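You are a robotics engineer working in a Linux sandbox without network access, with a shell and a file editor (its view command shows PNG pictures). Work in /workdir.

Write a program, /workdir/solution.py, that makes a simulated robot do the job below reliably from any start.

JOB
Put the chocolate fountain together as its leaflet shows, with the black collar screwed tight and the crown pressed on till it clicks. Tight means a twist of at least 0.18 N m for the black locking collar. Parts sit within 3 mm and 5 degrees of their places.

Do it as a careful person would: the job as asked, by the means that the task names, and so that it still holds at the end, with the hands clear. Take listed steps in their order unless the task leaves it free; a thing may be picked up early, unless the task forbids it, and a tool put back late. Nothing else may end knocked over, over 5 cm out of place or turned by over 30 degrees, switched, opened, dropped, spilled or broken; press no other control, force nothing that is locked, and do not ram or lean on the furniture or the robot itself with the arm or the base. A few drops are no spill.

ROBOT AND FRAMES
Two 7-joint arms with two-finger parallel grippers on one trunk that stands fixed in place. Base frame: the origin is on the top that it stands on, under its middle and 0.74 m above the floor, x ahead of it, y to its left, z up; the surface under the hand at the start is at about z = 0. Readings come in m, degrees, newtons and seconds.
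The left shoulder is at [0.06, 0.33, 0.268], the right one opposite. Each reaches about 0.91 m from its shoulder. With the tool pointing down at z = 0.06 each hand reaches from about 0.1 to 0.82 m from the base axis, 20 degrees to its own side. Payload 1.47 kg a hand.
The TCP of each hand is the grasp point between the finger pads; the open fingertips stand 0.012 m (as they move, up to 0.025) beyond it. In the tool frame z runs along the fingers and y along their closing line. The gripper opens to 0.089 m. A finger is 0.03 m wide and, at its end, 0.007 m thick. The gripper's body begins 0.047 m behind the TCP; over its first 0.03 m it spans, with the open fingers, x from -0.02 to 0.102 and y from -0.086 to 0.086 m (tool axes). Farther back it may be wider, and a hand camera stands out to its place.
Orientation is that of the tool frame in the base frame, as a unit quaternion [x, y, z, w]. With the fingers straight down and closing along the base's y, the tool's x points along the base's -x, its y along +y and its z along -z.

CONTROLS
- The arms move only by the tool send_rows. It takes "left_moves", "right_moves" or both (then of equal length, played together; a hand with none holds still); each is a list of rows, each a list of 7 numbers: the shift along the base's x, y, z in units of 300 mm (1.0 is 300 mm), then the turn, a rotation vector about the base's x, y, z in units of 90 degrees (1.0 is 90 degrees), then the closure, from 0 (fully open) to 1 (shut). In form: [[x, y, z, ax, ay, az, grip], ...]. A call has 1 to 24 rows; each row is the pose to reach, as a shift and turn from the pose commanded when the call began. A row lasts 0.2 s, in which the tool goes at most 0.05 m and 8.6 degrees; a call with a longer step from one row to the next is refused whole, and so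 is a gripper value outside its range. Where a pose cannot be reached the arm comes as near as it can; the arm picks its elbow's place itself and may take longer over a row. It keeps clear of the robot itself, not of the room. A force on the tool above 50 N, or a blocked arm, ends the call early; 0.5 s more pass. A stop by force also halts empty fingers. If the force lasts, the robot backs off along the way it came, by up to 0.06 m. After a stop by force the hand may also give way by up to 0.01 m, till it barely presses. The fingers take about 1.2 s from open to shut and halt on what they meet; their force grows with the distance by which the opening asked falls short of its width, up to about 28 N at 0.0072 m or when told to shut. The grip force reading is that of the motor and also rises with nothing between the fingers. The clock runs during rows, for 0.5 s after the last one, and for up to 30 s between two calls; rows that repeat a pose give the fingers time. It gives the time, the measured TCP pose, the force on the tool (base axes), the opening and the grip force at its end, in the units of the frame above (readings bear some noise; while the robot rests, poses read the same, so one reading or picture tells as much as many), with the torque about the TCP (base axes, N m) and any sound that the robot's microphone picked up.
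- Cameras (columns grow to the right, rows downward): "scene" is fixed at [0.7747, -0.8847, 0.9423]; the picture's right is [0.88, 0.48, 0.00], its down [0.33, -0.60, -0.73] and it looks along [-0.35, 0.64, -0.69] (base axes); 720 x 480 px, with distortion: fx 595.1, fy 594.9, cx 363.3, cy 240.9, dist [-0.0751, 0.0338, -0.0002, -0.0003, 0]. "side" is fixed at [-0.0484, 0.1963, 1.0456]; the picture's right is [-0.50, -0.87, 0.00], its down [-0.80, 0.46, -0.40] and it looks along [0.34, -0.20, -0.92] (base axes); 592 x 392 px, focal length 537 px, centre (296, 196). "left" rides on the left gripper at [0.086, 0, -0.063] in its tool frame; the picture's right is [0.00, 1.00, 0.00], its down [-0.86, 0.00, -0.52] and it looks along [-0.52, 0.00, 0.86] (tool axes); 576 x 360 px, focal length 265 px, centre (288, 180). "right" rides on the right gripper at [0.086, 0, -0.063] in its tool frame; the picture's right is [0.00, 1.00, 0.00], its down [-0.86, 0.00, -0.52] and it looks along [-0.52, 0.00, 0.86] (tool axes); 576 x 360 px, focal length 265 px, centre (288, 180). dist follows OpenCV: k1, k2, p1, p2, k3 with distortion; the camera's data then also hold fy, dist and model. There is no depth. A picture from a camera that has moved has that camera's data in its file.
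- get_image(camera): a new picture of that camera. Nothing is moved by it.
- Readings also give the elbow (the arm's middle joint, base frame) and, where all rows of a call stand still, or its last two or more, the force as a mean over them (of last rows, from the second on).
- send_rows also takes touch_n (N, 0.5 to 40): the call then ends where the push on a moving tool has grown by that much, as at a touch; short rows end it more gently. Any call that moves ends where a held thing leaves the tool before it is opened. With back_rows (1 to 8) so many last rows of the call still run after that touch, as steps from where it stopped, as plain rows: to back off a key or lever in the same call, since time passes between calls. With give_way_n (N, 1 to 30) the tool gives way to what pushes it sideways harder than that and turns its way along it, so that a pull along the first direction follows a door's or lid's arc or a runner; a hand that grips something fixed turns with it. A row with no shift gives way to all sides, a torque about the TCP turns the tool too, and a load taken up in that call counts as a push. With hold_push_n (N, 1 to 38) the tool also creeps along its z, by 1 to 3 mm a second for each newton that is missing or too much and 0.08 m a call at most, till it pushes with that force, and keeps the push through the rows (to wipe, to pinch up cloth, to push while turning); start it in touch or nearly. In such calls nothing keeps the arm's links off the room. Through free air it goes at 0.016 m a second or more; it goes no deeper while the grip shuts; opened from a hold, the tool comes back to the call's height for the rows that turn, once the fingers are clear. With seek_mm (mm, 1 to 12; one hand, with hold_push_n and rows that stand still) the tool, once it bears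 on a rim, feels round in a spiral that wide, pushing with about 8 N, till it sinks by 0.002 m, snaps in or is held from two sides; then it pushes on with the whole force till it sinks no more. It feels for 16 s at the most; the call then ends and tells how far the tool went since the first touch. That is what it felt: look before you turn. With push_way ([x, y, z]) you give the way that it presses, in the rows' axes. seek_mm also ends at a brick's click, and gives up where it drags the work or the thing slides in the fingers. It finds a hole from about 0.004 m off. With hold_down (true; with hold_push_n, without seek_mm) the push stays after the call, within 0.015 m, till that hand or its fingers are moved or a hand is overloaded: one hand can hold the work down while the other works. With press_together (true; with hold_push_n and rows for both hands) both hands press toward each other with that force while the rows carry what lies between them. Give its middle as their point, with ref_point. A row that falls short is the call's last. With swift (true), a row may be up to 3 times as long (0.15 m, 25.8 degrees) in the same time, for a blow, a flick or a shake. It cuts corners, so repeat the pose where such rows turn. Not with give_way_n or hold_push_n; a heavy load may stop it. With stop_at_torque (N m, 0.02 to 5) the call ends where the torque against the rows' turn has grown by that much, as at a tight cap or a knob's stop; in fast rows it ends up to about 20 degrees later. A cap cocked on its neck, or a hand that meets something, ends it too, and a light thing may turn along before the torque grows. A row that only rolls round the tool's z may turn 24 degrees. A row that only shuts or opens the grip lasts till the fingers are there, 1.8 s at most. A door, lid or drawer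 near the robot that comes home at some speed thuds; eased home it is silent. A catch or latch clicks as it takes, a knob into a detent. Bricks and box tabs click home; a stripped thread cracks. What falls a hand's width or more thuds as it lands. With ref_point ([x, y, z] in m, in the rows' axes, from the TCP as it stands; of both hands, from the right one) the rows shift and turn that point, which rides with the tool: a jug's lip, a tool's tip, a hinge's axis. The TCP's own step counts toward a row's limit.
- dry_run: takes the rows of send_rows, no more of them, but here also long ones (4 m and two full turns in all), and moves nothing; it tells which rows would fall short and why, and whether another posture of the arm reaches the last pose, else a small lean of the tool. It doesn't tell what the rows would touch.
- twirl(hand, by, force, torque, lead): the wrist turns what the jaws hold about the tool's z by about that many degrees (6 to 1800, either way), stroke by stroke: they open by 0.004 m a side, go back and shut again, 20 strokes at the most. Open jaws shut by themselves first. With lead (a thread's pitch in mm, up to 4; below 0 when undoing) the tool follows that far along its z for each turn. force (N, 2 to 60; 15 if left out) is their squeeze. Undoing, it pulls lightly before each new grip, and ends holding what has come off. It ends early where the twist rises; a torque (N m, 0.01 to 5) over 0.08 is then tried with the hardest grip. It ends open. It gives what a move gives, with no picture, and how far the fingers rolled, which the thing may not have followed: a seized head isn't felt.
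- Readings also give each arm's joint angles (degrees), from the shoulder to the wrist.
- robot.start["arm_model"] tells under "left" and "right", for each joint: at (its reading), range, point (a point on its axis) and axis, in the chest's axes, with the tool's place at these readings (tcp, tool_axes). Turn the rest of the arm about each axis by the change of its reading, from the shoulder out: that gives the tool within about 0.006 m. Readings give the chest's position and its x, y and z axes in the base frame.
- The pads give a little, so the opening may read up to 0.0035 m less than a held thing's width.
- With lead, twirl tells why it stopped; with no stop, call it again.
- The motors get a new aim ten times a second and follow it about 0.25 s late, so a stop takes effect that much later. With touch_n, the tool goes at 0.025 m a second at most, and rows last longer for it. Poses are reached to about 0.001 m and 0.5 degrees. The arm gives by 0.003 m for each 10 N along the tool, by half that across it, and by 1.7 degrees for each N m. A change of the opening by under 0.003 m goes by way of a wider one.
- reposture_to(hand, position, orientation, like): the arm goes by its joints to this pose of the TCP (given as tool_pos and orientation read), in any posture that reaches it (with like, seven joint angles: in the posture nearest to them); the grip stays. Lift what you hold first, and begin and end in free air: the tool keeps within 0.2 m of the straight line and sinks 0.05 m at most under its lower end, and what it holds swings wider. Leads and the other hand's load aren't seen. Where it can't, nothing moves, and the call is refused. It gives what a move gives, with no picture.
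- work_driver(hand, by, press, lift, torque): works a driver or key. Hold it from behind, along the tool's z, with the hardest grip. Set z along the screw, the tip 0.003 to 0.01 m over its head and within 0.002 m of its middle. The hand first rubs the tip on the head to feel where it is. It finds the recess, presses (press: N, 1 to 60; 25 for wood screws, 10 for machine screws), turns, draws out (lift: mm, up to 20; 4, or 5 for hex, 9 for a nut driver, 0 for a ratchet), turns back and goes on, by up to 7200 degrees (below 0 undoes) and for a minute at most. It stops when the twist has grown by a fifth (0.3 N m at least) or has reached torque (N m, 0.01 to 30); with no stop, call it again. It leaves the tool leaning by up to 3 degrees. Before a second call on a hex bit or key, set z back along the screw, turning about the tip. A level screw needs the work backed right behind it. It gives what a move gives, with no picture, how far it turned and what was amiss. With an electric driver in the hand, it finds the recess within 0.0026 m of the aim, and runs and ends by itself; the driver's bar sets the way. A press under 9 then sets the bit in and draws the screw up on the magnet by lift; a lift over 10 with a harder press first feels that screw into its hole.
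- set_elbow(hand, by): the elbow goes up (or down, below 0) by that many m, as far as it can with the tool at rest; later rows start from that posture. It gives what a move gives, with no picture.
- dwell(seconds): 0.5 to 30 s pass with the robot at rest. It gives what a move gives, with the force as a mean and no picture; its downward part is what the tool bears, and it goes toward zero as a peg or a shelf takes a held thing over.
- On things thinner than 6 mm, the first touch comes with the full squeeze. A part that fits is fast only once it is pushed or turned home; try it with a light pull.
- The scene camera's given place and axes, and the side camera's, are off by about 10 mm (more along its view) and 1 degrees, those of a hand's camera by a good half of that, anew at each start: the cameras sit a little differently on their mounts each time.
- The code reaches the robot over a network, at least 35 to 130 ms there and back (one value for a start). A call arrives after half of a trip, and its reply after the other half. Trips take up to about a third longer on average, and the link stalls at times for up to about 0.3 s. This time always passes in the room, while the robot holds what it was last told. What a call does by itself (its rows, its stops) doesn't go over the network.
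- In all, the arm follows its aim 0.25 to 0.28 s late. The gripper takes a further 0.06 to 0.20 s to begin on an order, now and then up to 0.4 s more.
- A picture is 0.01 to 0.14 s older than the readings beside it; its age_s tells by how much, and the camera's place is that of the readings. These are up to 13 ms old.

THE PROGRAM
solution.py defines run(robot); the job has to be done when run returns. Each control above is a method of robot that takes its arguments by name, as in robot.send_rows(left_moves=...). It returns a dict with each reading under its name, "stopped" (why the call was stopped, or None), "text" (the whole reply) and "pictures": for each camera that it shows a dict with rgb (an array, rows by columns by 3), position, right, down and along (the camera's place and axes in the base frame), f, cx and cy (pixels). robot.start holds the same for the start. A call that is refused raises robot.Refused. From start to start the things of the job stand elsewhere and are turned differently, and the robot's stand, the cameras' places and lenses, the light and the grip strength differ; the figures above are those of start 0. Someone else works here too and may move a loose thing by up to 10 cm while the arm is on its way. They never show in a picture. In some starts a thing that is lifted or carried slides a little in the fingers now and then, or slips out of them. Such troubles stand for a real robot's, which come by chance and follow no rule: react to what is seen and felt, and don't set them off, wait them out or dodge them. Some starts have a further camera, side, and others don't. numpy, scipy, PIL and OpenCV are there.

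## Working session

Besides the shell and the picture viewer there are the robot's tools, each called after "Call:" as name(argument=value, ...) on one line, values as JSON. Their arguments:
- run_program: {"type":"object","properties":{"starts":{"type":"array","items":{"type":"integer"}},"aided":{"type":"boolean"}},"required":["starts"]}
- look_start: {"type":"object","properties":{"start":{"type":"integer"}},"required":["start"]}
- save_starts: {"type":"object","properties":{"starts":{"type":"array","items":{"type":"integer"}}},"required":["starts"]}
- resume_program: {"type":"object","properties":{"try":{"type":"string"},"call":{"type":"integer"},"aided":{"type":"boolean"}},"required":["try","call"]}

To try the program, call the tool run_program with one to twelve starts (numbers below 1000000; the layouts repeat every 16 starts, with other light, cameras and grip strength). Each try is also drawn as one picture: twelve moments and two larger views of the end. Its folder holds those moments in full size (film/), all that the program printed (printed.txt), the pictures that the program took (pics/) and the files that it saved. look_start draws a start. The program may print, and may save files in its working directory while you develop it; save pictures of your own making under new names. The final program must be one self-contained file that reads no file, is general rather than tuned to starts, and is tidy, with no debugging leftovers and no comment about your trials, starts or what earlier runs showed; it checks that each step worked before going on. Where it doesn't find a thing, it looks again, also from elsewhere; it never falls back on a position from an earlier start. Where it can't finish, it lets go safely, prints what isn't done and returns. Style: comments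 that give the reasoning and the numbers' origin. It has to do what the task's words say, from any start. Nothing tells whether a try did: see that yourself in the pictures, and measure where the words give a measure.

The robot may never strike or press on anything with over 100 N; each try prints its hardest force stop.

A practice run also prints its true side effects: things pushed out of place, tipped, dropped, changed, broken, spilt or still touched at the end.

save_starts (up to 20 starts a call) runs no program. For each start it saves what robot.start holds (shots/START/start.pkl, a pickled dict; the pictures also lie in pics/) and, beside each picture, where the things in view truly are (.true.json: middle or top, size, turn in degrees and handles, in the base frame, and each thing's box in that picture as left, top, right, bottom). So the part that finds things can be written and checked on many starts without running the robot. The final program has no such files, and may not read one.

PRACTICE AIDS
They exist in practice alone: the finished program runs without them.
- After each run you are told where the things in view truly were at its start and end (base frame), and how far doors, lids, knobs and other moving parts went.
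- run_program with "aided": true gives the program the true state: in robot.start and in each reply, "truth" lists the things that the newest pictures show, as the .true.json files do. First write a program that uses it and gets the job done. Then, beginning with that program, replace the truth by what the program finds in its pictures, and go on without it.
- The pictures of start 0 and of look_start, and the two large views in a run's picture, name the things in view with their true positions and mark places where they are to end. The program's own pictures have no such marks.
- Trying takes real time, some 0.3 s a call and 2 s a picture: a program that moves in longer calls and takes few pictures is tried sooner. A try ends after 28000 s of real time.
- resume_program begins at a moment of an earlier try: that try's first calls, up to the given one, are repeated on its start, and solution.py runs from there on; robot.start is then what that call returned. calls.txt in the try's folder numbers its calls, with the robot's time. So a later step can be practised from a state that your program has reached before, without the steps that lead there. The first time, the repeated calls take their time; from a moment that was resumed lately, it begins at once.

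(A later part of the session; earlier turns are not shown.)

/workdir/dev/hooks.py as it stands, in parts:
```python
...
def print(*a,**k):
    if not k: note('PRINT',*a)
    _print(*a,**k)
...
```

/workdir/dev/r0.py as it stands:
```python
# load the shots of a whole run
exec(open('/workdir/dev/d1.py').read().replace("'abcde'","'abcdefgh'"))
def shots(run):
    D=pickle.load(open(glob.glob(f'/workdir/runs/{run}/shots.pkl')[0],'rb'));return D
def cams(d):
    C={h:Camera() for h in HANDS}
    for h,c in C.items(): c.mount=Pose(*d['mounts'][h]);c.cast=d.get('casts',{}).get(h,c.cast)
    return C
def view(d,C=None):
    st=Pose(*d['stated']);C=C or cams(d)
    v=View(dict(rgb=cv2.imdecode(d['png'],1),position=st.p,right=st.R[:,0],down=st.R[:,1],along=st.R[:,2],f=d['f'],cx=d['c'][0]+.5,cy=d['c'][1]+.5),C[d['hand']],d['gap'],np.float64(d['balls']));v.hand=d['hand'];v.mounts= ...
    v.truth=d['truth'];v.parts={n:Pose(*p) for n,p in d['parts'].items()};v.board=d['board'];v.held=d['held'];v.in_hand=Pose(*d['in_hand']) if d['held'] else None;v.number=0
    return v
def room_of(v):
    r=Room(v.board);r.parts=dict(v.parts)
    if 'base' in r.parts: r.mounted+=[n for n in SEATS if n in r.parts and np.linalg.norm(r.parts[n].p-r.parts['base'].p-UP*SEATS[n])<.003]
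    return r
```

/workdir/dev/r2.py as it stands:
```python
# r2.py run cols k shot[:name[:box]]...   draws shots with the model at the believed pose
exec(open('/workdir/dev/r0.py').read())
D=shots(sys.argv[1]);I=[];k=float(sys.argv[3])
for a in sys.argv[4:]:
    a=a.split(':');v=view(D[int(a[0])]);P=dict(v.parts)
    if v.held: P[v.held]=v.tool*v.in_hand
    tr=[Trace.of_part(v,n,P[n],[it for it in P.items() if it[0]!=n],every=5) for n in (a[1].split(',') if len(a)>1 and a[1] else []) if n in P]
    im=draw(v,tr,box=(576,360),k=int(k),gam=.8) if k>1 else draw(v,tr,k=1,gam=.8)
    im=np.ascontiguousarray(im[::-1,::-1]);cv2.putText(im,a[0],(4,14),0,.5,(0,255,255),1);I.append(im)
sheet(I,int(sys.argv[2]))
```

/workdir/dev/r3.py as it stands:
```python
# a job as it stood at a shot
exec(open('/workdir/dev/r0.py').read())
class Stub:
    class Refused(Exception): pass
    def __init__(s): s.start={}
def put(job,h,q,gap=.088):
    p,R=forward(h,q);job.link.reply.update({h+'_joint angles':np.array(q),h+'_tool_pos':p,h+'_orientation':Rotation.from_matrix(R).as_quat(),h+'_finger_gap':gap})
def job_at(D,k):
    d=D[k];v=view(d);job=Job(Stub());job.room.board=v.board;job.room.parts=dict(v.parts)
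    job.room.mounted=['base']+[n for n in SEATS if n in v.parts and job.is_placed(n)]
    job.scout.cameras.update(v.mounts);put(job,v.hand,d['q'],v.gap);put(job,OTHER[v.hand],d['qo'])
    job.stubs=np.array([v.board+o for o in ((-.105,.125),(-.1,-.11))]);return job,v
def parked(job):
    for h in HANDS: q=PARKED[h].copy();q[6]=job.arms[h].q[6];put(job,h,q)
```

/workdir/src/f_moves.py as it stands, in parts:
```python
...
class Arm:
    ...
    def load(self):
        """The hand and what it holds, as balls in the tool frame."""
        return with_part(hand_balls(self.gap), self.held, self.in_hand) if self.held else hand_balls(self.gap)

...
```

Call:
run_program(starts=[48,49,50,51,52,53,54,55,56,57,58,59], aided=true)

```text
start 48: the program ran to its end; ended at 643 s after 299 calls; force stops 0; side effects: none; picture: runs/026_start48/film.png
truly, at the start (base frame, m): red sealing ring middle [0.27, 0.127, 0.019], turned -90.0 degrees; steel chocolate basin middle [0.43, 0.202, 0.026], turned -90.0 degrees; cream auger middle [0.275, -0.108, 0.073], turned -90.0 degrees; stepped steel tower middle [0.075, -0.118, 0.021], turned 91.0 degrees; large steel tier middle [0.45, -0.173, 0.025], turned -90.0 degrees; medium steel tier middle [0.445, -0.326, 0.024], turned -90.0 degrees; small steel tier middle [0.3, -0.313, 0.023], turned -90.0 degrees; black locking collar middle [0.195, 0.092, 0.012], turned 161.0 degrees; brown crown cup middle [0.231, 0.368, 0.021], turned -109.0 degrees; chocolate fountain base middle [0.38, 0.002, 0.069], turned -90.0 degrees; teal fountain board middle [0.375, 0.002, 0.011], turned -90.0 degrees; chocolate fountain leaflet middle [0.644, 0.002, 0.133], turned -90.0 degrees
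truly, at the end (base frame, m): red sealing ring middle [0.385, 0.002, 0.087], turned -106.0 degrees; steel chocolate basin middle [0.385, 0.002, 0.106], turned -108.0 degrees; cream auger middle [0.385, 0.003, 0.173], turned -75.0 degrees; stepped steel tower middle [0.385, 0.001, 0.168], turned -28.0 degrees; large steel tier middle [0.385, 0.002, 0.138], turned -79.0 degrees; medium steel tier middle [0.385, 0.001, 0.177], turned -77.0 degrees; small steel tier middle [0.385, 0.001, 0.212], turned -150.0 degrees; black locking collar middle [0.385, 0.002, 0.1], turned 78.0 degrees; brown crown cup middle [0.385, 0.001, 0.243], turned -47.0 degrees
The fountain is put together: the collar is tight and the crown has clicked.

start 49: the program ran to its end; ended at 687 s after 306 calls; force stops 0; side effects: none; picture: runs/026_start49/film.png
truly, at the start (base frame, m): red sealing ring middle [0.22, 0.177, 0.019], turned -90.0 degrees; steel chocolate basin middle [0.38, 0.252, 0.026], turned -90.0 degrees; cream auger middle [0.225, -0.058, 0.073], turned -90.0 degrees; stepped steel tower middle [0.026, -0.071, 0.021], turned -94.0 degrees; large steel tier middle [0.4, -0.123, 0.025], turned -90.0 degrees; medium steel tier middle [0.395, -0.276, 0.024], turned -90.0 degrees; small steel tier middle [0.15, -0.178, 0.021], turned 94.0 degrees; black locking collar middle [0.041, 0.209, 0.008], turned 65.0 degrees; brown crown cup middle [0.187, 0.067, 0.021], turned 78.0 degrees; chocolate fountain base middle [0.33, 0.052, 0.069], turned -90.0 degrees; teal fountain board middle [0.325, 0.052, 0.011], turned -90.0 degrees; chocolate fountain leaflet middle [0.594, 0.052, 0.133], turned -90.0 degrees
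truly, at the end (base frame, m): red sealing ring middle [0.335, 0.052, 0.087], turned -118.0 degrees; steel chocolate basin middle [0.335, 0.053, 0.106], turned -103.0 degrees; cream auger middle [0.335, 0.052, 0.173], turned -75.0 degrees; stepped steel tower middle [0.335, 0.053, 0.168], turned -132.0 degrees; large steel tier middle [0.335, 0.053, 0.138], turned -76.0 degrees; medium steel tier middle [0.335, 0.053, 0.177], turned -90.0 degrees; small steel tier middle [0.335, 0.053, 0.212], turned 93.0 degrees; black locking collar middle [0.335, 0.052, 0.1], turned -53.0 degrees; brown crown cup middle [0.335, 0.053, 0.243], turned 62.0 degrees
The fountain is put together: the collar is tight and the crown has clicked.

start 50: the program ran to its end; ended at 606 s after 287 calls; force stops 0; side effects: none; picture: runs/026_start50/film.png
truly, at the start (base frame, m): red sealing ring middle [0.22, 0.127, 0.019], turned -90.0 degrees; steel chocolate basin middle [0.38, 0.202, 0.026], turned -90.0 degrees; cream auger middle [0.225, -0.108, 0.073], turned -90.0 degrees; stepped steel tower middle [0.123, 0.012, 0.075], turned 82.0 degrees; large steel tier middle [0.4, -0.173, 0.025], turned -90.0 degrees; medium steel tier middle [0.154, -0.197, 0.023], turned 173.0 degrees; small steel tier middle [0.182, -0.356, 0.023], turned 70.0 degrees; black locking collar middle [0.163, 0.369, 0.017], turned -173.0 degrees; brown crown cup middle [0.045, 0.174, 0.012], turned 41.0 degrees; chocolate fountain base middle [0.33, 0.002, 0.069], turned -90.0 degrees; chocolate fountain leaflet middle [0.594, 0.002, 0.133], turned -90.0 degrees; teal fountain board middle [0.325, 0.002, 0.011], turned -90.0 degrees
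truly, at the end (base frame, m): red sealing ring middle [0.335, 0.002, 0.087], turned -122.0 degrees; steel chocolate basin middle [0.335, 0.002, 0.106], turned -107.0 degrees; cream auger middle [0.335, 0.002, 0.173], turned -44.0 degrees; stepped steel tower middle [0.335, 0.003, 0.168], turned 37.0 degrees; large steel tier middle [0.334, 0.003, 0.138], turned -76.0 degrees; medium steel tier middle [0.335, 0.002, 0.177], turned 172.0 degrees; small steel tier middle [0.335, 0.003, 0.212], turned 55.0 degrees; black locking collar middle [0.335, 0.002, 0.1], turned 85.0 degrees; brown crown cup middle [0.335, 0.003, 0.243], turned 56.0 degrees
While fitting the collar: the fingers met something at the collar.
The fountain is put together: the collar is tight and the crown has clicked.

start 51: the program ran to its end; ended at 712 s after 335 calls; force stops 0; side effects: none; picture: runs/026_start51/film.png
truly, at the start (base frame, m): red sealing ring middle [0.27, 0.127, 0.019], turned -90.0 degrees; steel chocolate basin middle [0.43, 0.202, 0.026], turned -90.0 degrees; cream auger middle [0.275, -0.108, 0.073], turned -90.0 degrees; stepped steel tower middle [0.212, -0.014, 0.084], turned 2.0 degrees; large steel tier middle [0.45, -0.173, 0.025], turned -90.0 degrees; medium steel tier middle [0.445, -0.326, 0.024], turned -90.0 degrees; small steel tier middle [0.195, -0.189, 0.021], turned -91.0 degrees; black locking collar middle [0.125, 0.075, 0.008], turned -129.0 degrees; brown crown cup middle [0.203, 0.355, 0.019], turned 119.0 degrees; chocolate fountain base middle [0.38, 0.002, 0.069], turned -90.0 degrees; teal fountain board middle [0.375, 0.002, 0.011], turned -90.0 degrees; chocolate fountain leaflet middle [0.644, 0.002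, 0.133], turned -90.0 degrees
truly, at the end (base frame, m): red sealing ring middle [0.383, 0.002, 0.087], turned -107.0 degrees; steel chocolate basin middle [0.384, 0.002, 0.106], turned -91.0 degrees; cream auger middle [0.385, 0.002, 0.173], turned -78.0 degrees; stepped steel tower middle [0.385, 0.001, 0.168], turned 34.0 degrees; large steel tier middle [0.385, 0.002, 0.138], turned -76.0 degrees; medium steel tier middle [0.385, 0.002, 0.177], turned -61.0 degrees; small steel tier middle [0.385, 0.001, 0.212], turned -52.0 degrees; black locking collar middle [0.384, 0.002, 0.1], turned 159.0 degrees; brown crown cup middle [0.385, 0.001, 0.243], turned -142.0 degrees
While fitting the crown: the part slipped out of the fingers.
The fountain is put together: the collar is tight and the crown has clicked.

start 52: the program ran to its end; ended at 683 s after 311 calls; force stops 0; side effects: none; picture: runs/026_start52/film.png
truly, at the start (base frame, m): red sealing ring middle [0.27, 0.127, 0.019], turned -90.0 degrees; steel chocolate basin middle [0.43, 0.202, 0.026], turned -90.0 degrees; cream auger middle [0.275, -0.108, 0.073], turned -90.0 degrees; stepped steel tower middle [0.074, -0.204, 0.021], turned 97.0 degrees; large steel tier middle [0.45, -0.173, 0.025], turned -90.0 degrees; medium steel tier middle [0.445, -0.326, 0.024], turned -90.0 degrees; small steel tier middle [0.227, -0.359, 0.023], turned -12.0 degrees; black locking collar middle [0.168, -0.025, 0.008], turned 27.0 degrees; brown crown cup middle [0.126, 0.157, 0.012], turned 73.0 degrees; chocolate fountain base middle [0.38, 0.002, 0.069], turned -90.0 degrees; teal fountain board middle [0.375, 0.002, 0.011], turned -90.0 degrees; chocolate fountain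 leaflet middle [0.644, 0.002, 0.133], turned -90.0 degrees
truly, at the end (base frame, m): red sealing ring middle [0.386, 0.003, 0.087], turned -106.0 degrees; steel chocolate basin middle [0.385, 0.003, 0.106], turned -109.0 degrees; cream auger middle [0.385, 0.002, 0.173], turned -76.0 degrees; stepped steel tower middle [0.384, 0.002, 0.168], turned -4.0 degrees; large steel tier middle [0.384, 0.001, 0.138], turned -76.0 degrees; medium steel tier middle [0.384, 0.002, 0.177], turned -89.0 degrees; small steel tier middle [0.384, 0.002, 0.212], turned -102.0 degrees; black locking collar middle [0.385, 0.002, 0.1], turned 46.0 degrees; brown crown cup middle [0.384, 0.002, 0.243], turned 44.0 degrees
The fountain is put together: the collar is tight and the crown has clicked.

start 53: the program ran to its end; ended at 609 s after 281 calls; force stops 0; side effects: none; picture: runs/026_start53/film.png
truly, at the start (base frame, m): red sealing ring middle [0.27, 0.127, 0.019], turned -90.0 degrees; steel chocolate basin middle [0.43, 0.202, 0.026], turned -90.0 degrees; cream auger middle [0.275, -0.108, 0.073], turned -90.0 degrees; stepped steel tower middle [0.09, -0.206, 0.022], turned -90.0 degrees; large steel tier middle [0.45, -0.173, 0.025], turned -90.0 degrees; medium steel tier middle [0.445, -0.326, 0.024], turned -90.0 degrees; small steel tier middle [0.217, -0.331, 0.023], turned -30.0 degrees; black locking collar middle [0.156, 0.125, 0.008], turned -138.0 degrees; brown crown cup middle [0.217, 0.326, 0.021], turned 29.0 degrees; chocolate fountain base middle [0.38, 0.002, 0.069], turned -90.0 degrees; teal fountain board middle [0.375, 0.002, 0.011], turned -90.0 degrees; chocolate fountain leaflet middle [0.644, 0.002, 0.133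], turned -90.0 degrees
truly, at the end (base frame, m): red sealing ring middle [0.384, 0.002, 0.087], turned -123.0 degrees; steel chocolate basin middle [0.385, 0.003, 0.106], turned -92.0 degrees; cream auger middle [0.384, 0.003, 0.173], turned -60.0 degrees; stepped steel tower middle [0.385, 0.003, 0.168], turned 110.0 degrees; large steel tier middle [0.385, 0.003, 0.138], turned -76.0 degrees; medium steel tier middle [0.385, 0.003, 0.177], turned -75.0 degrees; small steel tier middle [0.385, 0.003, 0.212], turned -91.0 degrees; black locking collar middle [0.384, 0.002, 0.1], turned 166.0 degrees; brown crown cup middle [0.385, 0.003, 0.243], turned 75.0 degrees
The fountain is put together: the collar is tight and the crown has clicked.

start 54: the program ran to its end; ended at 592 s after 276 calls; force stops 0; side effects: none; picture: runs/026_start54/film.png
truly, at the start (base frame, m): red sealing ring middle [0.27, 0.177, 0.019], turned -90.0 degrees; steel chocolate basin middle [0.43, 0.252, 0.026], turned -90.0 degrees; cream auger middle [0.275, -0.058, 0.073], turned -90.0 degrees; stepped steel tower middle [0.106, -0.118, 0.022], turned -105.0 degrees; large steel tier middle [0.45, -0.123, 0.025], turned -90.0 degrees; medium steel tier middle [0.445, -0.276, 0.024], turned -90.0 degrees; small steel tier middle [0.197, -0.18, 0.021], turned -164.0 degrees; black locking collar middle [0.169, 0.104, 0.008], turned -47.0 degrees; brown crown cup middle [0.229, 0.401, 0.021], turned -145.0 degrees; chocolate fountain base middle [0.38, 0.052, 0.069], turned -90.0 degrees; teal fountain board middle [0.375, 0.052, 0.011], turned -90.0 degrees; chocolate fountain leaflet middle [0.644, 0.052, 0.133], turned -90.0 degrees
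truly, at the end (base frame, m): red sealing ring middle [0.385, 0.052, 0.087], turned -105.0 degrees; steel chocolate basin middle [0.385, 0.052, 0.106], turned -90.0 degrees; cream auger middle [0.386, 0.052, 0.173], turned -78.0 degrees; stepped steel tower middle [0.386, 0.052, 0.168], turned 169.0 degrees; large steel tier middle [0.386, 0.052, 0.138], turned -75.0 degrees; medium steel tier middle [0.386, 0.052, 0.177], turned -103.0 degrees; small steel tier middle [0.386, 0.052, 0.212], turned -104.0 degrees; black locking collar middle [0.385, 0.052, 0.1], turned -100.0 degrees; brown crown cup middle [0.386, 0.052, 0.243], turned -85.0 degrees
The fountain is put together: the collar is tight and the crown has clicked.

start 55: the program ran to its end; ended at 617 s after 280 calls; force stops 0; side effects: none; picture: runs/026_start55/film.png
truly, at the start (base frame, m): red sealing ring middle [0.27, 0.127, 0.019], turned -90.0 degrees; steel chocolate basin middle [0.43, 0.202, 0.026], turned -90.0 degrees; cream auger middle [0.275, -0.108, 0.073], turned -90.0 degrees; stepped steel tower middle [0.064, -0.172, 0.021], turned 97.0 degrees; large steel tier middle [0.45, -0.173, 0.025], turned -90.0 degrees; medium steel tier middle [0.445, -0.326, 0.024], turned -90.0 degrees; small steel tier middle [0.2, -0.281, 0.021], turned -26.0 degrees; black locking collar middle [0.179, 0.179, 0.008], turned -8.0 degrees; brown crown cup middle [0.224, 0.333, 0.021], turned -114.0 degrees; chocolate fountain base middle [0.38, 0.002, 0.069], turned -90.0 degrees; chocolate fountain leaflet middle [0.645, 0.016, 0.133], turned -90.0 degrees; teal fountain board middle [0.375, 0.002, 0.011], turned -90.0 degrees
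truly, at the end (base frame, m): red sealing ring middle [0.385, 0.002, 0.087], turned -120.0 degrees; steel chocolate basin middle [0.385, 0.003, 0.106], turned -90.0 degrees; cream auger middle [0.385, 0.003, 0.173], turned -60.0 degrees; stepped steel tower middle [0.386, 0.003, 0.168], turned -161.0 degrees; large steel tier middle [0.386, 0.003, 0.138], turned -60.0 degrees; medium steel tier middle [0.386, 0.003, 0.177], turned -75.0 degrees; small steel tier middle [0.386, 0.004, 0.212], turned -26.0 degrees; black locking collar middle [0.385, 0.002, 0.1], turned -63.0 degrees; brown crown cup middle [0.386, 0.003, 0.243], turned -85.0 degrees
The fountain is put together: the collar is tight and the crown has clicked.

start 56: the program ran to its end; ended at 582 s after 192 calls; force stops 0; side effects: none; picture: runs/026_start56/film.png
truly, at the start (base frame, m): red sealing ring middle [0.27, 0.177, 0.019], turned -90.0 degrees; steel chocolate basin middle [0.43, 0.252, 0.026], turned -90.0 degrees; cream auger middle [0.275, -0.058, 0.073], turned -90.0 degrees; stepped steel tower middle [0.071, -0.163, 0.022], turned -94.0 degrees; large steel tier middle [0.45, -0.123, 0.025], turned -90.0 degrees; medium steel tier middle [0.445, -0.276, 0.024], turned -90.0 degrees; small steel tier middle [0.218, -0.307, 0.023], turned 55.0 degrees; black locking collar middle [0.2, 0.393, 0.013], turned -168.0 degrees; brown crown cup middle [0.2, 0.293, 0.018], turned -90.0 degrees; chocolate fountain base middle [0.38, 0.052, 0.069], turned -90.0 degrees; teal fountain board middle [0.375, 0.052, 0.011], turned -90.0 degrees; chocolate fountain leaflet middle [0.644, 0.052, 0.133], turned -90.0 degrees
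truly, at the end (base frame, m): red sealing ring middle [0.385, 0.051, 0.087], turned -91.0 degrees; steel chocolate basin middle [0.384, 0.053, 0.107], turned -76.0 degrees; cream auger middle [0.275, -0.058, 0.073], turned -90.0 degrees; stepped steel tower middle [0.071, -0.163, 0.022], turned -94.0 degrees; large steel tier middle [0.45, -0.123, 0.025], turned -90.0 degrees; medium steel tier middle [0.445, -0.276, 0.024], turned -90.0 degrees; small steel tier middle [0.218, -0.307, 0.023], turned 55.0 degrees; black locking collar middle [0.15, 0.359, 0.008], turned -175.0 degrees; brown crown cup middle [0.2, 0.293, 0.018], turned -90.0 degrees; chocolate fountain base middle [0.38, 0.052, 0.069], turned -90.0 degrees; teal fountain board middle [0.375, 0.052, 0.011], turned -90.0 degrees
While fitting the collar: the fingers closed to 0 mm on the collar.
While fitting the collar: neither arm can take the collar from where it lies.
While fitting the collar: neither arm can take the collar from where it lies.
While fitting the collar: neither arm can take the collar from where it lies.
While fitting the collar: neither arm can take the collar from where it lies.
While fitting the collar: neither arm can take the collar from where it lies.
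While fitting the collar: neither arm can take the collar from where it lies.
While fitting the collar: neither arm can take the collar from where it lies.
While fitting the collar: neither arm can take the collar from where it lies.
CRASH

start 57: the program ran to its end; ended at 616 s after 288 calls; force stops 0; side effects: none; picture: runs/026_start57/film.png
truly, at the start (base frame, m): red sealing ring middle [0.27, 0.127, 0.019], turned -90.0 degrees; steel chocolate basin middle [0.43, 0.202, 0.026], turned -90.0 degrees; cream auger middle [0.275, -0.108, 0.073], turned -90.0 degrees; stepped steel tower middle [0.109, -0.118, 0.022], turned -102.0 degrees; large steel tier middle [0.45, -0.173, 0.025], turned -90.0 degrees; medium steel tier middle [0.445, -0.326, 0.024], turned -90.0 degrees; small steel tier middle [0.189, -0.071, 0.02], turned -69.0 degrees; black locking collar middle [0.184, 0.144, 0.008], turned -130.0 degrees; brown crown cup middle [0.213, 0.299, 0.021], turned 124.0 degrees; chocolate fountain base middle [0.38, 0.002, 0.069], turned -90.0 degrees; teal fountain board middle [0.375, 0.002, 0.011], turned -90.0 degrees; chocolate fountain leaflet middle [0.644, 0.002, 0.133], turned -90.0 degrees
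truly, at the end (base frame, m): red sealing ring middle [0.384, 0.002, 0.087], turned -131.0 degrees; steel chocolate basin middle [0.384, 0.002, 0.106], turned -112.0 degrees; cream auger middle [0.384, 0.002, 0.173], turned -78.0 degrees; stepped steel tower middle [0.385, 0.002, 0.168], turned 31.0 degrees; large steel tier middle [0.385, 0.001, 0.138], turned -78.0 degrees; medium steel tier middle [0.385, 0.001, 0.177], turned -60.0 degrees; small steel tier middle [0.385, 0.001, 0.212], turned 8.0 degrees; black locking collar middle [0.384, 0.002, 0.1], turned -160.0 degrees; brown crown cup middle [0.385, 0.002, 0.243], turned 154.0 degrees
The fountain is put together: the collar is tight and the crown has clicked.

start 58: the program ran to its end; ended at 609 s after 289 calls; force stops 0; side effects: none; picture: runs/026_start58/film.png
truly, at the start (base frame, m): red sealing ring middle [0.27, 0.127, 0.019], turned -90.0 degrees; steel chocolate basin middle [0.43, 0.202, 0.026], turned -90.0 degrees; cream auger middle [0.275, -0.108, 0.073], turned -90.0 degrees; stepped steel tower middle [0.233, -0.217, 0.084], turned -115.0 degrees; large steel tier middle [0.45, -0.173, 0.025], turned -90.0 degrees; medium steel tier middle [0.445, -0.326, 0.024], turned -90.0 degrees; small steel tier middle [0.215, -0.36, 0.023], turned -134.0 degrees; black locking collar middle [0.143, 0.046, 0.008], turned 5.0 degrees; brown crown cup middle [0.234, 0.352, 0.021], turned -148.0 degrees; chocolate fountain base middle [0.38, 0.002, 0.069], turned -90.0 degrees; teal fountain board middle [0.375, 0.002, 0.011], turned -90.0 degrees; chocolate fountain leaflet middle [0.644, 0.002, 0.133], turned -90.0 degrees
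truly, at the end (base frame, m): red sealing ring middle [0.384, 0.002, 0.087], turned -122.0 degrees; steel chocolate basin middle [0.385, 0.003, 0.106], turned -93.0 degrees; cream auger middle [0.385, 0.002, 0.173], turned -48.0 degrees; stepped steel tower middle [0.385, 0.002, 0.168], turned -160.0 degrees; large steel tier middle [0.385, 0.002, 0.138], turned -60.0 degrees; medium steel tier middle [0.385, 0.002, 0.177], turned -60.0 degrees; small steel tier middle [0.385, 0.002, 0.212], turned -176.0 degrees; black locking collar middle [0.385, 0.002, 0.1], turned 38.0 degrees; brown crown cup middle [0.385, 0.002, 0.243], turned -13.0 degrees
The fountain is put together: the collar is tight and the crown has clicked.

start 59: the program ran to its end; ended at 632 s after 287 calls; force stops 0; side effects: none; picture: runs/026_start59/film.png
truly, at the start (base frame, m): red sealing ring middle [0.27, 0.077, 0.019], turned -90.0 degrees; steel chocolate basin middle [0.43, 0.152, 0.026], turned -90.0 degrees; cream auger middle [0.275, -0.158, 0.073], turned -90.0 degrees; stepped steel tower middle [0.252, -0.38, 0.084], turned -126.0 degrees; large steel tier middle [0.45, -0.223, 0.025], turned -90.0 degrees; medium steel tier middle [0.445, -0.376, 0.024], turned -90.0 degrees; small steel tier middle [0.181, -0.057, 0.019], turned 171.0 degrees; black locking collar middle [0.123, 0.106, 0.008], turned -63.0 degrees; brown crown cup middle [0.196, 0.253, 0.017], turned 3.0 degrees; chocolate fountain base middle [0.38, -0.048, 0.069], turned -90.0 degrees; teal fountain board middle [0.375, -0.048, 0.011], turned -90.0 degrees; chocolate fountain leaflet middle [0.644, -0.048, 0.133], turned -90.0 degrees
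truly, at the end (base frame, m): red sealing ring middle [0.385, -0.048, 0.087], turned -104.0 degrees; steel chocolate basin middle [0.385, -0.047, 0.106], turned -91.0 degrees; cream auger middle [0.385, -0.048, 0.173], turned -60.0 degrees; stepped steel tower middle [0.385, -0.047, 0.168], turned -35.0 degrees; large steel tier middle [0.386, -0.047, 0.138], turned -75.0 degrees; medium steel tier middle [0.386, -0.047, 0.177], turned -75.0 degrees; small steel tier middle [0.385, -0.047, 0.212], turned -144.0 degrees; black locking collar middle [0.385, -0.048, 0.1], turned -130.0 degrees; brown crown cup middle [0.385, -0.047, 0.243], turned 2.0 degrees
The fountain is put together: the collar is tight and the crown has clicked.
```

```bash
cd /workdir; python3 dev/sum.py 026 4 | cut -c1-250; grep -n -A22 "mount collar" runs/026_start56/log.txt | cut -c1-230; grep -n -A12 "mount collar" runs/026_start50/log.txt | cut -c1-330
```

```text
== start48 OK 643s calls 299 pics 43 cpu 81: ring Rh(3) .68 | basi Lh(11)....(-4) .67 | coll Rh(-0) .57 .53 | auge Lh(14).(-2) .63 | towe Lh(20).(14)..(-1) .57 | larg Rh(1) .63 | medi Rh(35).(26)........(24).(4)... .60 | smal Lh(30)......(-1) .65 | c
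== start49 OK 686s calls 306 pics 46 cpu 98: ring Rh(0) .67 | basi Lh(14).(-1) .70 | coll Rh(0) .53 .49 | auge Lh(-0) .36 .59 | towe L(-57)Rh(1) .62 | larg Rh(39).(2) .68 | medi Rh(1) .61 | smal Lh(4)... .65 | crow Rh(9)..(-2) .63
      435 MOVED tower [0.026, -0.071, 0.021] -> [0.355, 0.224, 0.031] tilt 94
== start50 OK 606s calls 287 pics 44 cpu 73: ring Rh(21)...(-3) .62 | basi Lh(3)..(-1) .68 | coll RLh(0) .69 .51 | auge Lh(15)..(-1) .66 | towe Rh(17).(0) .67 | larg Rh(2) .67 | medi Lh(-0) .65 | smal Lh(32)..(1) .59 | crow Rh(9)..(-2) .61
      176 . 97 send_rows right {'touch_n': 5} 50.5 {'right hand out of reach, approached as far as the arm can': "row 6 (row 6: the arm would meet the robot's b
      176 PRINT While fitting the collar: the fingers met something at the collar.
== start51 OK 712s calls 335 pics 47 cpu 92: ring Rh(22)...(18)..(6).(0) .73 | basi Lh(-1) .77 | coll Rh(8)...(-2) .59 .57 | auge Lh(18)..(1) .57 | towe Rh(-0) .64 | larg Rh(40)..(1) .68 | medi Rh(34)....(2) .60 | smal Lh(31)...(1) .62 | crow RRh(8).
      625 . 292 reposture_to right {} 0.4 {'stopped (right hand)': 'the held thing left the tool; the commanded pose is now the measured one'} stopped (right ha
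      625 PRINT While fitting the crown: the part slipped out of the fingers.
      628 find crown
      635 . 297 send_rows right {} 69.7 {'right hand out of reach, approached as far as the arm can': "row 13 (row 13: the arm would meet the robot's body; shor
== start52 OK 683s calls 311 pics 45 cpu 108: ring Rh(22)...(2) .63 | basi Lh(16)...(-2) .68 | coll Lh(-1) .61 .57 | auge Lh(0) .59 | towe L(-60)Rh(-1) .64 | larg Rh(40)...(2) .63 | medi Rh(1) .54 | smal Lh(30).(-2) .61 | crow Rh(9)......(-3) .54
      439 MOVED tower [0.074, -0.204, 0.021] -> [0.404, 0.18, 0.031] tilt 94
== start53 OK 609s calls 281 pics 43 cpu 82: ring Rh(22)...(16).(0) .64 | basi Lh(5)...(-0) .70 | coll Rh(8).(0) .58 .55 | auge Lh(-0) .62 | towe Lh(-1) .58 | larg Rh(2) .65 | medi Rh(1) .61 | smal Lh(31)..(-1) .59 | crow Rh(-2) .73
== start54 OK 592s calls 276 pics 43 cpu 77: ring Rh(21)..(0) .66 | basi Lh(2) .65 | coll Rh(0) .58 .58 | auge Lh(15).(-1) .56 | towe Lh(14)..(-2) .52 | larg Rh(1) .62 | medi Rh(1) .54 | smal Lh(-2) .53 | crow Rh(8).(-2) .66
== start55 OK 617s calls 280 pics 43 cpu 74: ring Rh(-0) .69 | basi Lh(4)..(-2) .57 | coll Rh(1) .59 .61 | auge Lh(15)....(13)..(-4) .54 | towe Lh(12).(-1) .59 | larg Rh(2) .61 | medi Rh(35)..(2) .53 | smal Lh(0) .58 | crow Rh(-2) .61
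== start56 FAIL 582s calls 192 pics 44 cpu 717: ring Rh(1) .64 | basi Lh(11)...(-2) .71 | coll R
      183 PRINT While fitting the collar: the fingers closed to 0 mm on the collar.
      186 find collar
      206 PRINT While fitting the collar: neither arm can take the collar from where it lies.
      206 find collar
== start57 OK 616s calls 288 pics 43 cpu 73: ring Rh(22)..(11)..(1) .68 | basi Lh(4)... .69 | coll Rh(7).(-0) .61 .63 | auge Lh(-0) .54 | towe Lh(1) .52 | larg Rh(31)......(26)..(5)... .61 | medi Rh(0) .56 | smal Lh(32).(0) .57 | crow Rh(-2) .62
== start58 OK 609s calls 289 pics 45 cpu 76: ring Rh(21)...(-1) .65 | basi Lh(5)...(-2) .76 | coll Rh(7).(-0) .57 .56 | auge Lh(16).(-0) .57 | towe Rh(16)..(0) .63 | larg Rh(3) .63 | medi Rh(1) .57 | smal Lhh(31)..(-1) .64 | crow Rh(9).....(-3) .57
== start59 OK 632s calls 287 pics 43 cpu 77: ring Rh(6)... .71 | basi Lh(5).(-1) .74 | coll Rh(1) .57 .69 | auge Lh(-0) .61 | towe Rh(-1) .69 | larg Rh(40)...(2) .65 | medi Rh(1) .59 | smal Lh(31)...(-1) .64 | crow Rh(10)....(-2) .65
39: 166  369  mount collar
40- 170  377    chose right cost 184 lean 30 width 35.2 open 51.2 q [ 54.  76.  58.  51. -51.  66. 108.] goal [385.1  52.6  99. ] cpu 2
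41- 177  391    confirm collar #19 True m 0.71 views 4 at [200.1 392.9  12.1] tilt 20.9 ERR [ 0.1 -0.1 -0.9] dt -0
42- 183  401    TROUBLE in pick the fingers closed to 0 mm on the collar
43- 183  401    PRINT While fitting the collar: the fingers closed to 0 mm on the collar.
44- 183  401    recover
45- 186  407    find collar
46- 197  433      inspect collar
47- 201  441        confirm collar #22 True m 0.58 views 3 at [149.8 358.7   7.5] tilt 0.0 ERR [-0.2 -0.3 -0.5] dt 0
48- 206  533    TROUBLE in choose neither arm can take the collar from where it lies
49- 206  533    PRINT While fitting the collar: neither arm can take the collar from where it lies.
50- 206  533    recover
51- 206  533    find collar
52- 244  589      inspect collar
53- 249  600        confirm collar #25 True m 0.57 views 3 at [149.4 358.8   7.5] tilt 0.0 ERR [-0.6 -0.2 -0.5] dt 0
54- 254  689    TROUBLE in choose neither arm can take the collar from where it lies
55- 254  689    PRINT While fitting the collar: neither arm can take the collar from where it lies.
56- 254  689    recover
57- 254  689    find collar
58- 293  741      inspect collar
59- 299  750        confirm collar #28 True m 0.55 views 3 at [149.7 358.8   7.5] tilt 0.0 ERR [-0.3 -0.2 -0.5] dt 0
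60- 304  855    TROUBLE in choose neither arm can take the collar from where it lies
61- 304  855    PRINT While fitting the collar: neither arm can take the collar from where it lies.
44: 161  375  mount collar
45- 164  383    chose right cost 264 lean 45 width 35.2 open 51.2 q [  55.   76.   37.   44.    7.   71. -100.] goal [336.    3.6  99. ] cpu 2
46- 172  398    confirm collar #19 True m 0.53 views 4 at [163.7 368.4  16.5] tilt 0.0 ERR [ 0.7 -0.6 -0.5] dt 0
47- 176  403    . 97 send_rows right {'touch_n': 5} p [177.2 365.2  47.4] F [-0.3 -0.4  0.3] T [ 4.  3. -2.] gap 50.5 {'right hand out of reach, approached as far as the arm can': "row 6 (row 6: the arm would meet the robot's body; short by 0.005 m and 0.0 degrees)"}  
48- 176  403    TROUBLE in pick the fingers met something at the collar
49- 176  403    PRINT While fitting the collar: the fingers met something at the collar.
50- 176  403    recover
51- 181  413    chose left cost 286 lean 45 width 35.2 open 51.2 q [ 82.  76. -84. 155.  52. 101. 124.] goal [336.    3.6  99. ] cpu 2
52- 191  430    confirm collar #20 True m 0.60 views 4 at [163.8 369.1  16.1] tilt 4.6 ERR [ 0.8  0.1 -0.9] dt 5
53- 196  440    gripped gap 35.8 F [ 0.3  0.4 -0.8] grip 28.0
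54- 204  465    carried gap 35.8 q [101.  51. -66.  83.  17. 109. 136.] F [ 0.3 -0.7  0. ]
55- 204  468    track #21 True at [335.6   2.4  68.5] tilt 0.0 ERR [ 0.6  0.4 -0.5] dt 0
56- 204  468    held collar #21 a 0.77 slide [1.6 0.1 0.5] [-1.3 -2.6 -1.3] at [335.6   5.8 165. ] tilt 3.3 ERR [0.6 0.8 0. ] dt -2
```

```bash
cd /workdir; grep -l dry_run dev/*.py runs/*/solution.py | head; grep -h -o "row [0-9]*: [^;]*;[^)]*" runs/02[3-6]*/log.txt | sed 's/row [0-9]*: //; s/by.*//' | sort | uniq -c; cat dev/t17.py; grep -h "meet the robot" runs/02*/log.txt | cut -c1-250 | head -30
```

```text
dev/e5.py
dev/plan0.py
runs/004_start0/solution.py
runs/005_start0/solution.py
runs/021_start0/solution.py
     27 the arm would meet the robot's body; short 
exec(open('/workdir/dev/r3.py').read())
def show(job,name):
    t=time.time()
    for _ in range(3):
        try: goal,(arm,plan,option,grip)=job.choose(name)
        except Trouble as e: print('  ',e,'%.0fs'%(time.time()-t));return
        print('  ',arm.hand,round(plan.cost),'lean',round(angle_between(grip.pose.axis,-UP)),'w',grip.width,'goal',goal.pose.p.round(3),goal.pose.axis.round(2),'room %.3f'%arm.hand_room(option,[name]),'%.0fs'%(time.time()-t),flush=True)
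        if goal.aside: return
        job.room.parts[name]=goal.pose
for run,k,name in (('024_start41',49,'tower'),('024_start35',69,'crown'),('024_start35',69,'flip')):
  D=shots(run);job,v=job_at(D,k);parked(job)
  if name=='flip': name='crown';job.room.parts[name]=SHAPES[name].resting(180,0).moved([.107,.176,0])
  print(run,name);show(job,name)
 216  422    . 115 send_rows right {'touch_n': 5} p [ 53.5 204.3  35.8] F [0.2 0.7 0.7] T [0. 1. 1.] gap 51.0 {'right hand out of reach, approached as far as the arm can': "row 6 (row 6: the arm would meet the robot's body; short by 0.004 m and 0.0 d
 233  446    . 125 send_rows right {'touch_n': 5} p [ 55.3 204.6  38.6] F [ 1.  -0.2  0. ] T [2. 0. 0.] gap 51.0 {'right hand out of reach, approached as far as the arm can': "row 6 (row 6: the arm would meet the robot's body; short by 0.008 m and 0.
 251  470    . 135 send_rows right {'touch_n': 5} p [ 55.4 204.9  39.6] F [ 0.   0.2 -0.4] T [3. 1. 0.] gap 51.0 {'right hand out of reach, approached as far as the arm can': "row 5 (row 5: the arm would meet the robot's body; short by 0.004 m and 0.
 268  497    . 145 send_rows right {'touch_n': 5} p [ 56.  204.9  38.5] F [ 0.   0.  -0.3] T [ 1.  1. -3.] gap 51.0 {'right hand out of reach, approached as far as the arm can': "row 6 (row 6: the arm would meet the robot's body; short by 0.006 m and
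 293  534    . 156 send_rows right {'touch_n': 5} p [ 54.9 204.6  37.6] F [-0.2 -0.6  0. ] T [ 5. -1.  0.] gap 51.0 {'right hand out of reach, approached as far as the arm can': "row 6 (row 6: the arm would meet the robot's body; short by 0.005 m and
 310  560    . 165 send_rows right {'touch_n': 5} p [ 53.8 206.2  35.9] F [0.2 0.  0.1] T [-1.  0.  1.] gap 51.0 {'right hand out of reach, approached as far as the arm can': "row 8 (row 8: the arm would meet the robot's body; short by 0.004 m and 0.
 190  396    . 102 send_rows right {'touch_n': 5} p [181.5 357.5  53.9] F [-0.9 -0.1 -0.5] T [ 2. -4.  1.] gap 51.1 {'right hand out of reach, approached as far as the arm can': "row 3 (row 3: the arm would meet the robot's body; short by 0.003 m and
 204  418    . 110 send_rows right {} p [183.2 349.1  86.8] F [ 0.7 -0.5 -0.4] T [ 0.  1. -1.] gap 51.1 {'right hand out of reach, approached as far as the arm can': "row 2 (row 2: the arm would meet the robot's body; short by 0.016 m and 0.0 degrees
 217  438    . 117 send_rows right {} p [184.  349.3  88.2] F [-0.4  1.7  0. ] T [ 2. -1. -2.] gap 51.1 {'right hand out of reach, approached as far as the arm can': "row 2 (row 2: the arm would meet the robot's body; short by 0.017 m and 0.0 degrees
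 228  457    . 124 send_rows right {} p [183.5 348.9  87.7] F [-0.2  0.5  0.1] T [-2. -1.  1.] gap 51.1 {'right hand out of reach, approached as far as the arm can': "row 2 (row 2: the arm would meet the robot's body; short by 0.016 m and 2.0 degrees
 243  480    . 132 send_rows right {'touch_n': 5} p [181.4 356.7  61.7] F [-0.1  0.4 -0.1] T [ 1. -1.  1.] gap 51.1 {'right hand out of reach, approached as far as the arm can': "row 3 (row 3: the arm would meet the robot's body; short by 0.005 m and
 801 1473    . 364 send_rows right {'touch_n': 5} p [206.1 342.2  66.3] F [-0.2 -0.3 -0.8] T [ 3. -2.  2.] gap 69.9 {'right hand out of reach, approached as far as the arm can': "row 2 (row 2: the arm would meet the robot's body; short by 0.006 m and
 818 1494    . 374 send_rows right {'touch_n': 5} p [204.2 342.9  65.8] F [-0.5  0.4  0.2] T [-4. -7.  1.] gap 69.7 {'right hand out of reach, approached as far as the arm can': "row 2 (row 2: the arm would meet the robot's body; short by 0.006 m and
 835 1514    . 384 send_rows right {'touch_n': 5} p [204.5 343.1  62.4] F [-1.1 -0.2  0.3] T [0. 3. 2.] gap 69.5 {'right hand out of reach, approached as far as the arm can': "row 2 (row 2: the arm would meet the robot's body; short by 0.003 m and 0.
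 853 1533    . 394 send_rows right {'touch_n': 5} p [203.8 343.8  61. ] F [-0.1  0.  -0.5] T [ 3.  1. -1.] gap 69.7 {'right hand out of reach, approached as far as the arm can': "row 3 (row 3: the arm would meet the robot's body; short by 0.008 m and
 590 1041    . 265 send_rows right {} p [197.4 294.2  39.8] F [-0.2 -0.6  0.2] T [ 2. -2.  2.] gap 52.0 {'right hand out of reach, approached as far as the arm can': "row 1 (row 1: the arm would meet the robot's body; short by 0.005 m and 0.0 degrees
right hand would fall short: row 3 (row 3: the arm would meet the robot's body; short by 0.061 m and 0.0 degrees; no clear posture reaches the last pose from here)
right hand would fall short: row 3 (row 3: the arm would meet the robot's body; short by 0.101 m and 0.0 degrees; no clear posture reaches the last pose from here)
right hand would fall short: row 3 (row 3: the arm would meet the robot's body; short by 0.101 m and 0.0 degrees; no clear posture reaches the last pose from here)
right hand would fall short: row 3 (row 3: the arm would meet the robot's body; short by 0.059 m and 0.0 degrees; no clear posture reaches the last pose from here)
right hand would fall short: row 3 (row 3: the arm would meet the robot's body; short by 0.046 m and 0.0 degrees; no clear posture reaches the last pose from here)
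right hand would fall short: row 3 (row 3: the arm would meet the robot's body; short by 0.044 m and 0.0 degrees; no clear posture reaches the last pose from here)
right hand would fall short: row 3 (row 3: the arm would meet the robot's body; short by 0.028 m and 0.0 degrees; no clear posture reaches the last pose from here)
right hand would fall short: row 3 (row 3: the arm would meet the robot's body; short by 0.029 m and 0.0 degrees; no clear posture reaches the last pose from here)
right hand would fall short: row 3 (row 3: the arm would meet the robot's body; short by 0.019 m and 0.0 degrees; no clear posture reaches the last pose from here; it does with the tool turned by [-25.0, 16.0, 0.0] degrees about the base axes)
right hand would fall short: row 3 (row 3: the arm would meet the robot's body; short by 0.027 m and 0.0 degrees; no clear posture reaches the last pose from here)
 185  337    . 98 send_rows right {'touch_n': 5} p [177.  364.8  47.9] F [ 0.5 -0.5 -0.4] T [-1. -2. -1.] gap 50.7 {'right hand out of reach, approached as far as the arm can': "row 6 (row 6: the arm would meet the robot's body; short by 0.005 m and 
 397  679    . 167 send_rows right {} p [ 39.4 -12.5 559.4] F [-0.4  0.1 -0.7] T [-3. -2.  1.] gap 51.4 {'right hand out of reach, approached as far as the arm can': "row 14 (row 14: the arm would meet the robot's body; short by 0.006 m and 1.0 degre
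 618 1201    . 215 send_rows right {'touch_n': 5} p [177.3 364.4  46.4] F [0.5 0.5 0. ] T [ 1. -2. -2.] gap 50.8 {'right hand out of reach, approached as far as the arm can': "row 6 (row 6: the arm would meet the robot's body; short by 0.008 m and 0.
 602 1528    . 251 send_rows left {'touch_n': 5} p [ 168.3 -263.4   52.4] F [-1.4 -0.2  0.2] T [1. 0. 2.] gap 62.8 {'left hand out of reach, approached as far as the arm can': "row 4 (row 4: the arm would meet the robot's body; short by 0.006 m and 0
```

```bash
cd /workdir; python3 dev/r2.py 026_start56 2 1 19:collar 21 22:collar 25:collar
```

```text
(no output)
```

View /workdir/dev/v.png

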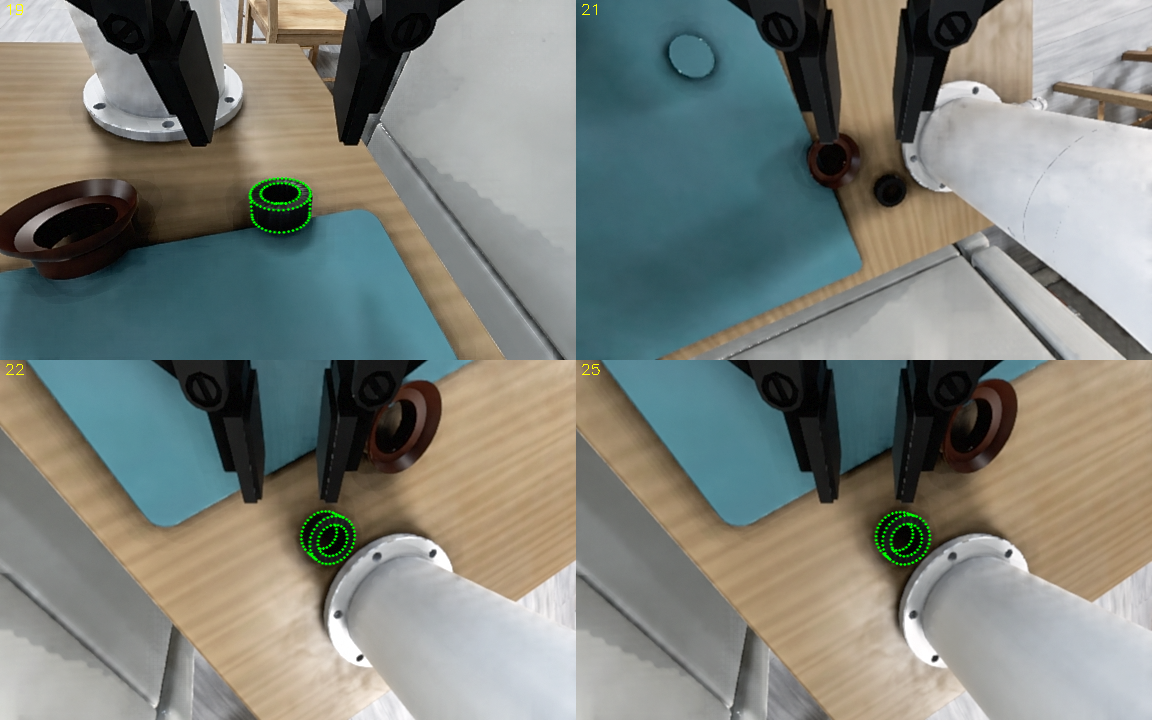

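```bash
cd /workdir; cat dev/e5.py; ls runs/021_start0; cut -c1-200 runs/021_start0/log.txt | head -70; python3 - <<'E'
import pickle
s=pickle.load(open('/workdir/shots/0/start.pkl','rb'));print(s['arm_model'].keys());print(s['arm_model']['left']);print([k for k in s])
E
```

```text
import pickle,re
def run(robot):
    job=Job(robot);job.room.unknown=.17;job.room.board=np.array([.375,0]);out=[];f=open('log.txt','w');rng=np.random.default_rng(0)
    for hand,places in (('right',[((.25,.15,.25),(.06,.33)),((.27,-.15,.25),(.06,-.33)),((.27,-.05,.25),(0,0))]),):
        arm=job.arms[hand];arm.other.park()
        for place,aim in places:
            arm.enter(arm.plans([Option(0,[Pose(place,tool_axes(h))],arm.load()) for h in (120.,150.,180.,210.)]))
            for gap in (.05,.089):
                arm.set_gap(gap);T0=arm.read_tool;n=0
                for k in range(3000):
                    R=tool_axes(rng.uniform(0,360),rng.choice([-30.,0.,30.,45.]));z=rng.choice([.035,.06,.1]);b=rng.uniform(0,360)
                    way=rot_z(b)[:,0];A=Pose(np.r_[aim,z]+way*.2,R);B=Pose(np.r_[aim,z]+way*.06,R);U=Pose([*A.p[:2],.2],R)
                    if A.p[0]<.02 or np.linalg.norm(A.p-T0.p)>.35: continue
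                    w=follow(hand,arm.q,U);w=None if w is None else follow(hand,w[-1],A)
                    H=hand_balls(gap)
                    if w is None or (capsule_distance(A.to_world(H[:,:3]),FEET+STAND)-H[:,3]).min()<.035 or follow(hand,w[-1],Pose(A.p-way*.08,R)) is None: continue
                    tw=Rotation.from_matrix(R@T0.R.T).as_rotvec()/(np.pi/2)
                    r=robot.dry_run(**{hand+'_moves':[[*(t.p-T0.p)/.3,*tw,arm.closure] for t in (U,A,B)]})
                    out.append(dict(gap=gap,A=(A.p,A.R),B=B.p,text=r['text'],q=w[-1],aim=aim));n+=1
                    if n<3: print(r['text'],file=f,flush=True)
                    if n>=(60 if gap<.06 else 20): break
    pickle.dump(out,open('dry.pkl','wb'))
calls.txt
dry.pkl
film
film.png
log.txt
pics
printed.txt
solution.py
right hand would fall short: row 3 (row 3: the arm would meet the robot's body; short by 0.061 m and 0.0 degrees; no clear posture reaches the last pose from here)
right hand would fall short: row 3 (row 3: the arm would meet the robot's body; short by 0.101 m and 0.0 degrees; no clear posture reaches the last pose from here)
right hand would fall short: row 3 (row 3: the arm would meet the other arm; short by 0.093 m and 0.0 degrees; no clear posture reaches the last pose from here)
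right hand would fall short: row 3 (row 3: the arm would meet the robot's body; short by 0.101 m and 0.0 degrees; no clear posture reaches the last pose from here)
right hand would fall short: row 3 (row 3: the arm would meet the robot's body; short by 0.059 m and 0.0 degrees; no clear posture reaches the last pose from here)
right hand would fall short: row 3 (row 3: the arm would meet the robot's body; short by 0.046 m and 0.0 degrees; no clear posture reaches the last pose from here)
right hand would fall short: row 3 (row 3: the arm would meet the robot's body; short by 0.044 m and 0.0 degrees; no clear posture reaches the last pose from here)
right hand would fall short: row 3 (row 3: the arm would meet the robot's body; short by 0.028 m and 0.0 degrees; no clear posture reaches the last pose from here)
right hand would fall short: row 3 (row 3: the arm would meet the robot's body; short by 0.029 m and 0.0 degrees; no clear posture reaches the last pose from here)
right hand would fall short: row 3 (row 3: the arm would meet the robot's body; short by 0.019 m and 0.0 degrees; no clear posture reaches the last pose from here; it does with the tool turned by [-25
every row is in reach
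right hand would fall short: row 3 (row 3: the arm would meet the robot's body; short by 0.027 m and 0.0 degrees; no clear posture reaches the last pose from here)
dict_keys(['left', 'right'])
{'at': [62.73, -13.25, -33.45, 119.45, -7.64, 71.8, -147.6], 'range': [[-175.0, 175.0], [-116.0, 118.0], [-175.0, 175.0], [-3.0, 181.0], [-175.0, 175.0], [-95.0, 178.0], [-175.0, 175.0]], 'point': [[0.06, 0.33, 0.0], [0.06, 0.33, 0.0], [0.0292, 0.3897, 0.2852], [0.0745, 0.365, 0.2953], [0.375, 0.1866, 0.2614], [0.375, 0.1866, 0.2614], [0.4392, 0.1459, 0.1644]], 'axis': [[0.0, 0.0, -1.0], [0.8889, 0.4582, 0.0], [0.105, -0.2037, -0.9734], [0.4958, 0.8592, -0.1263], [-0.8023, 0.5089, 0.3121], [0.5356, 0.8445, 0.0], [-0.0003, 0.0001, 1.0]], 'slides': [False, False, False, False, False, False, False], 'tcp': [0.4393, 0.1459, 0.0146], 'tool_axes': [[-1.0, -0.0002, -0.0003], [-0.0002, 1.0, -0.0001], [0.0003, -0.0001, -1.0]]}
['stopped', 'text', 'clock', 'left_tool_pos', 'left_orientation', 'left_wrist_force', 'left_wrist_torque', 'left_finger_gap', 'left_grasp_force', 'left_joint angles', 'left_elbow', 'right_tool_pos', 'right_orientation', 'right_wrist_force', 'right_wrist_torque', 'right_finger_gap', 'right_grasp_force', 'right_joint angles', 'right_elbow', 'chest position', 'chest axes', 'pictures', 'arm_model']
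```

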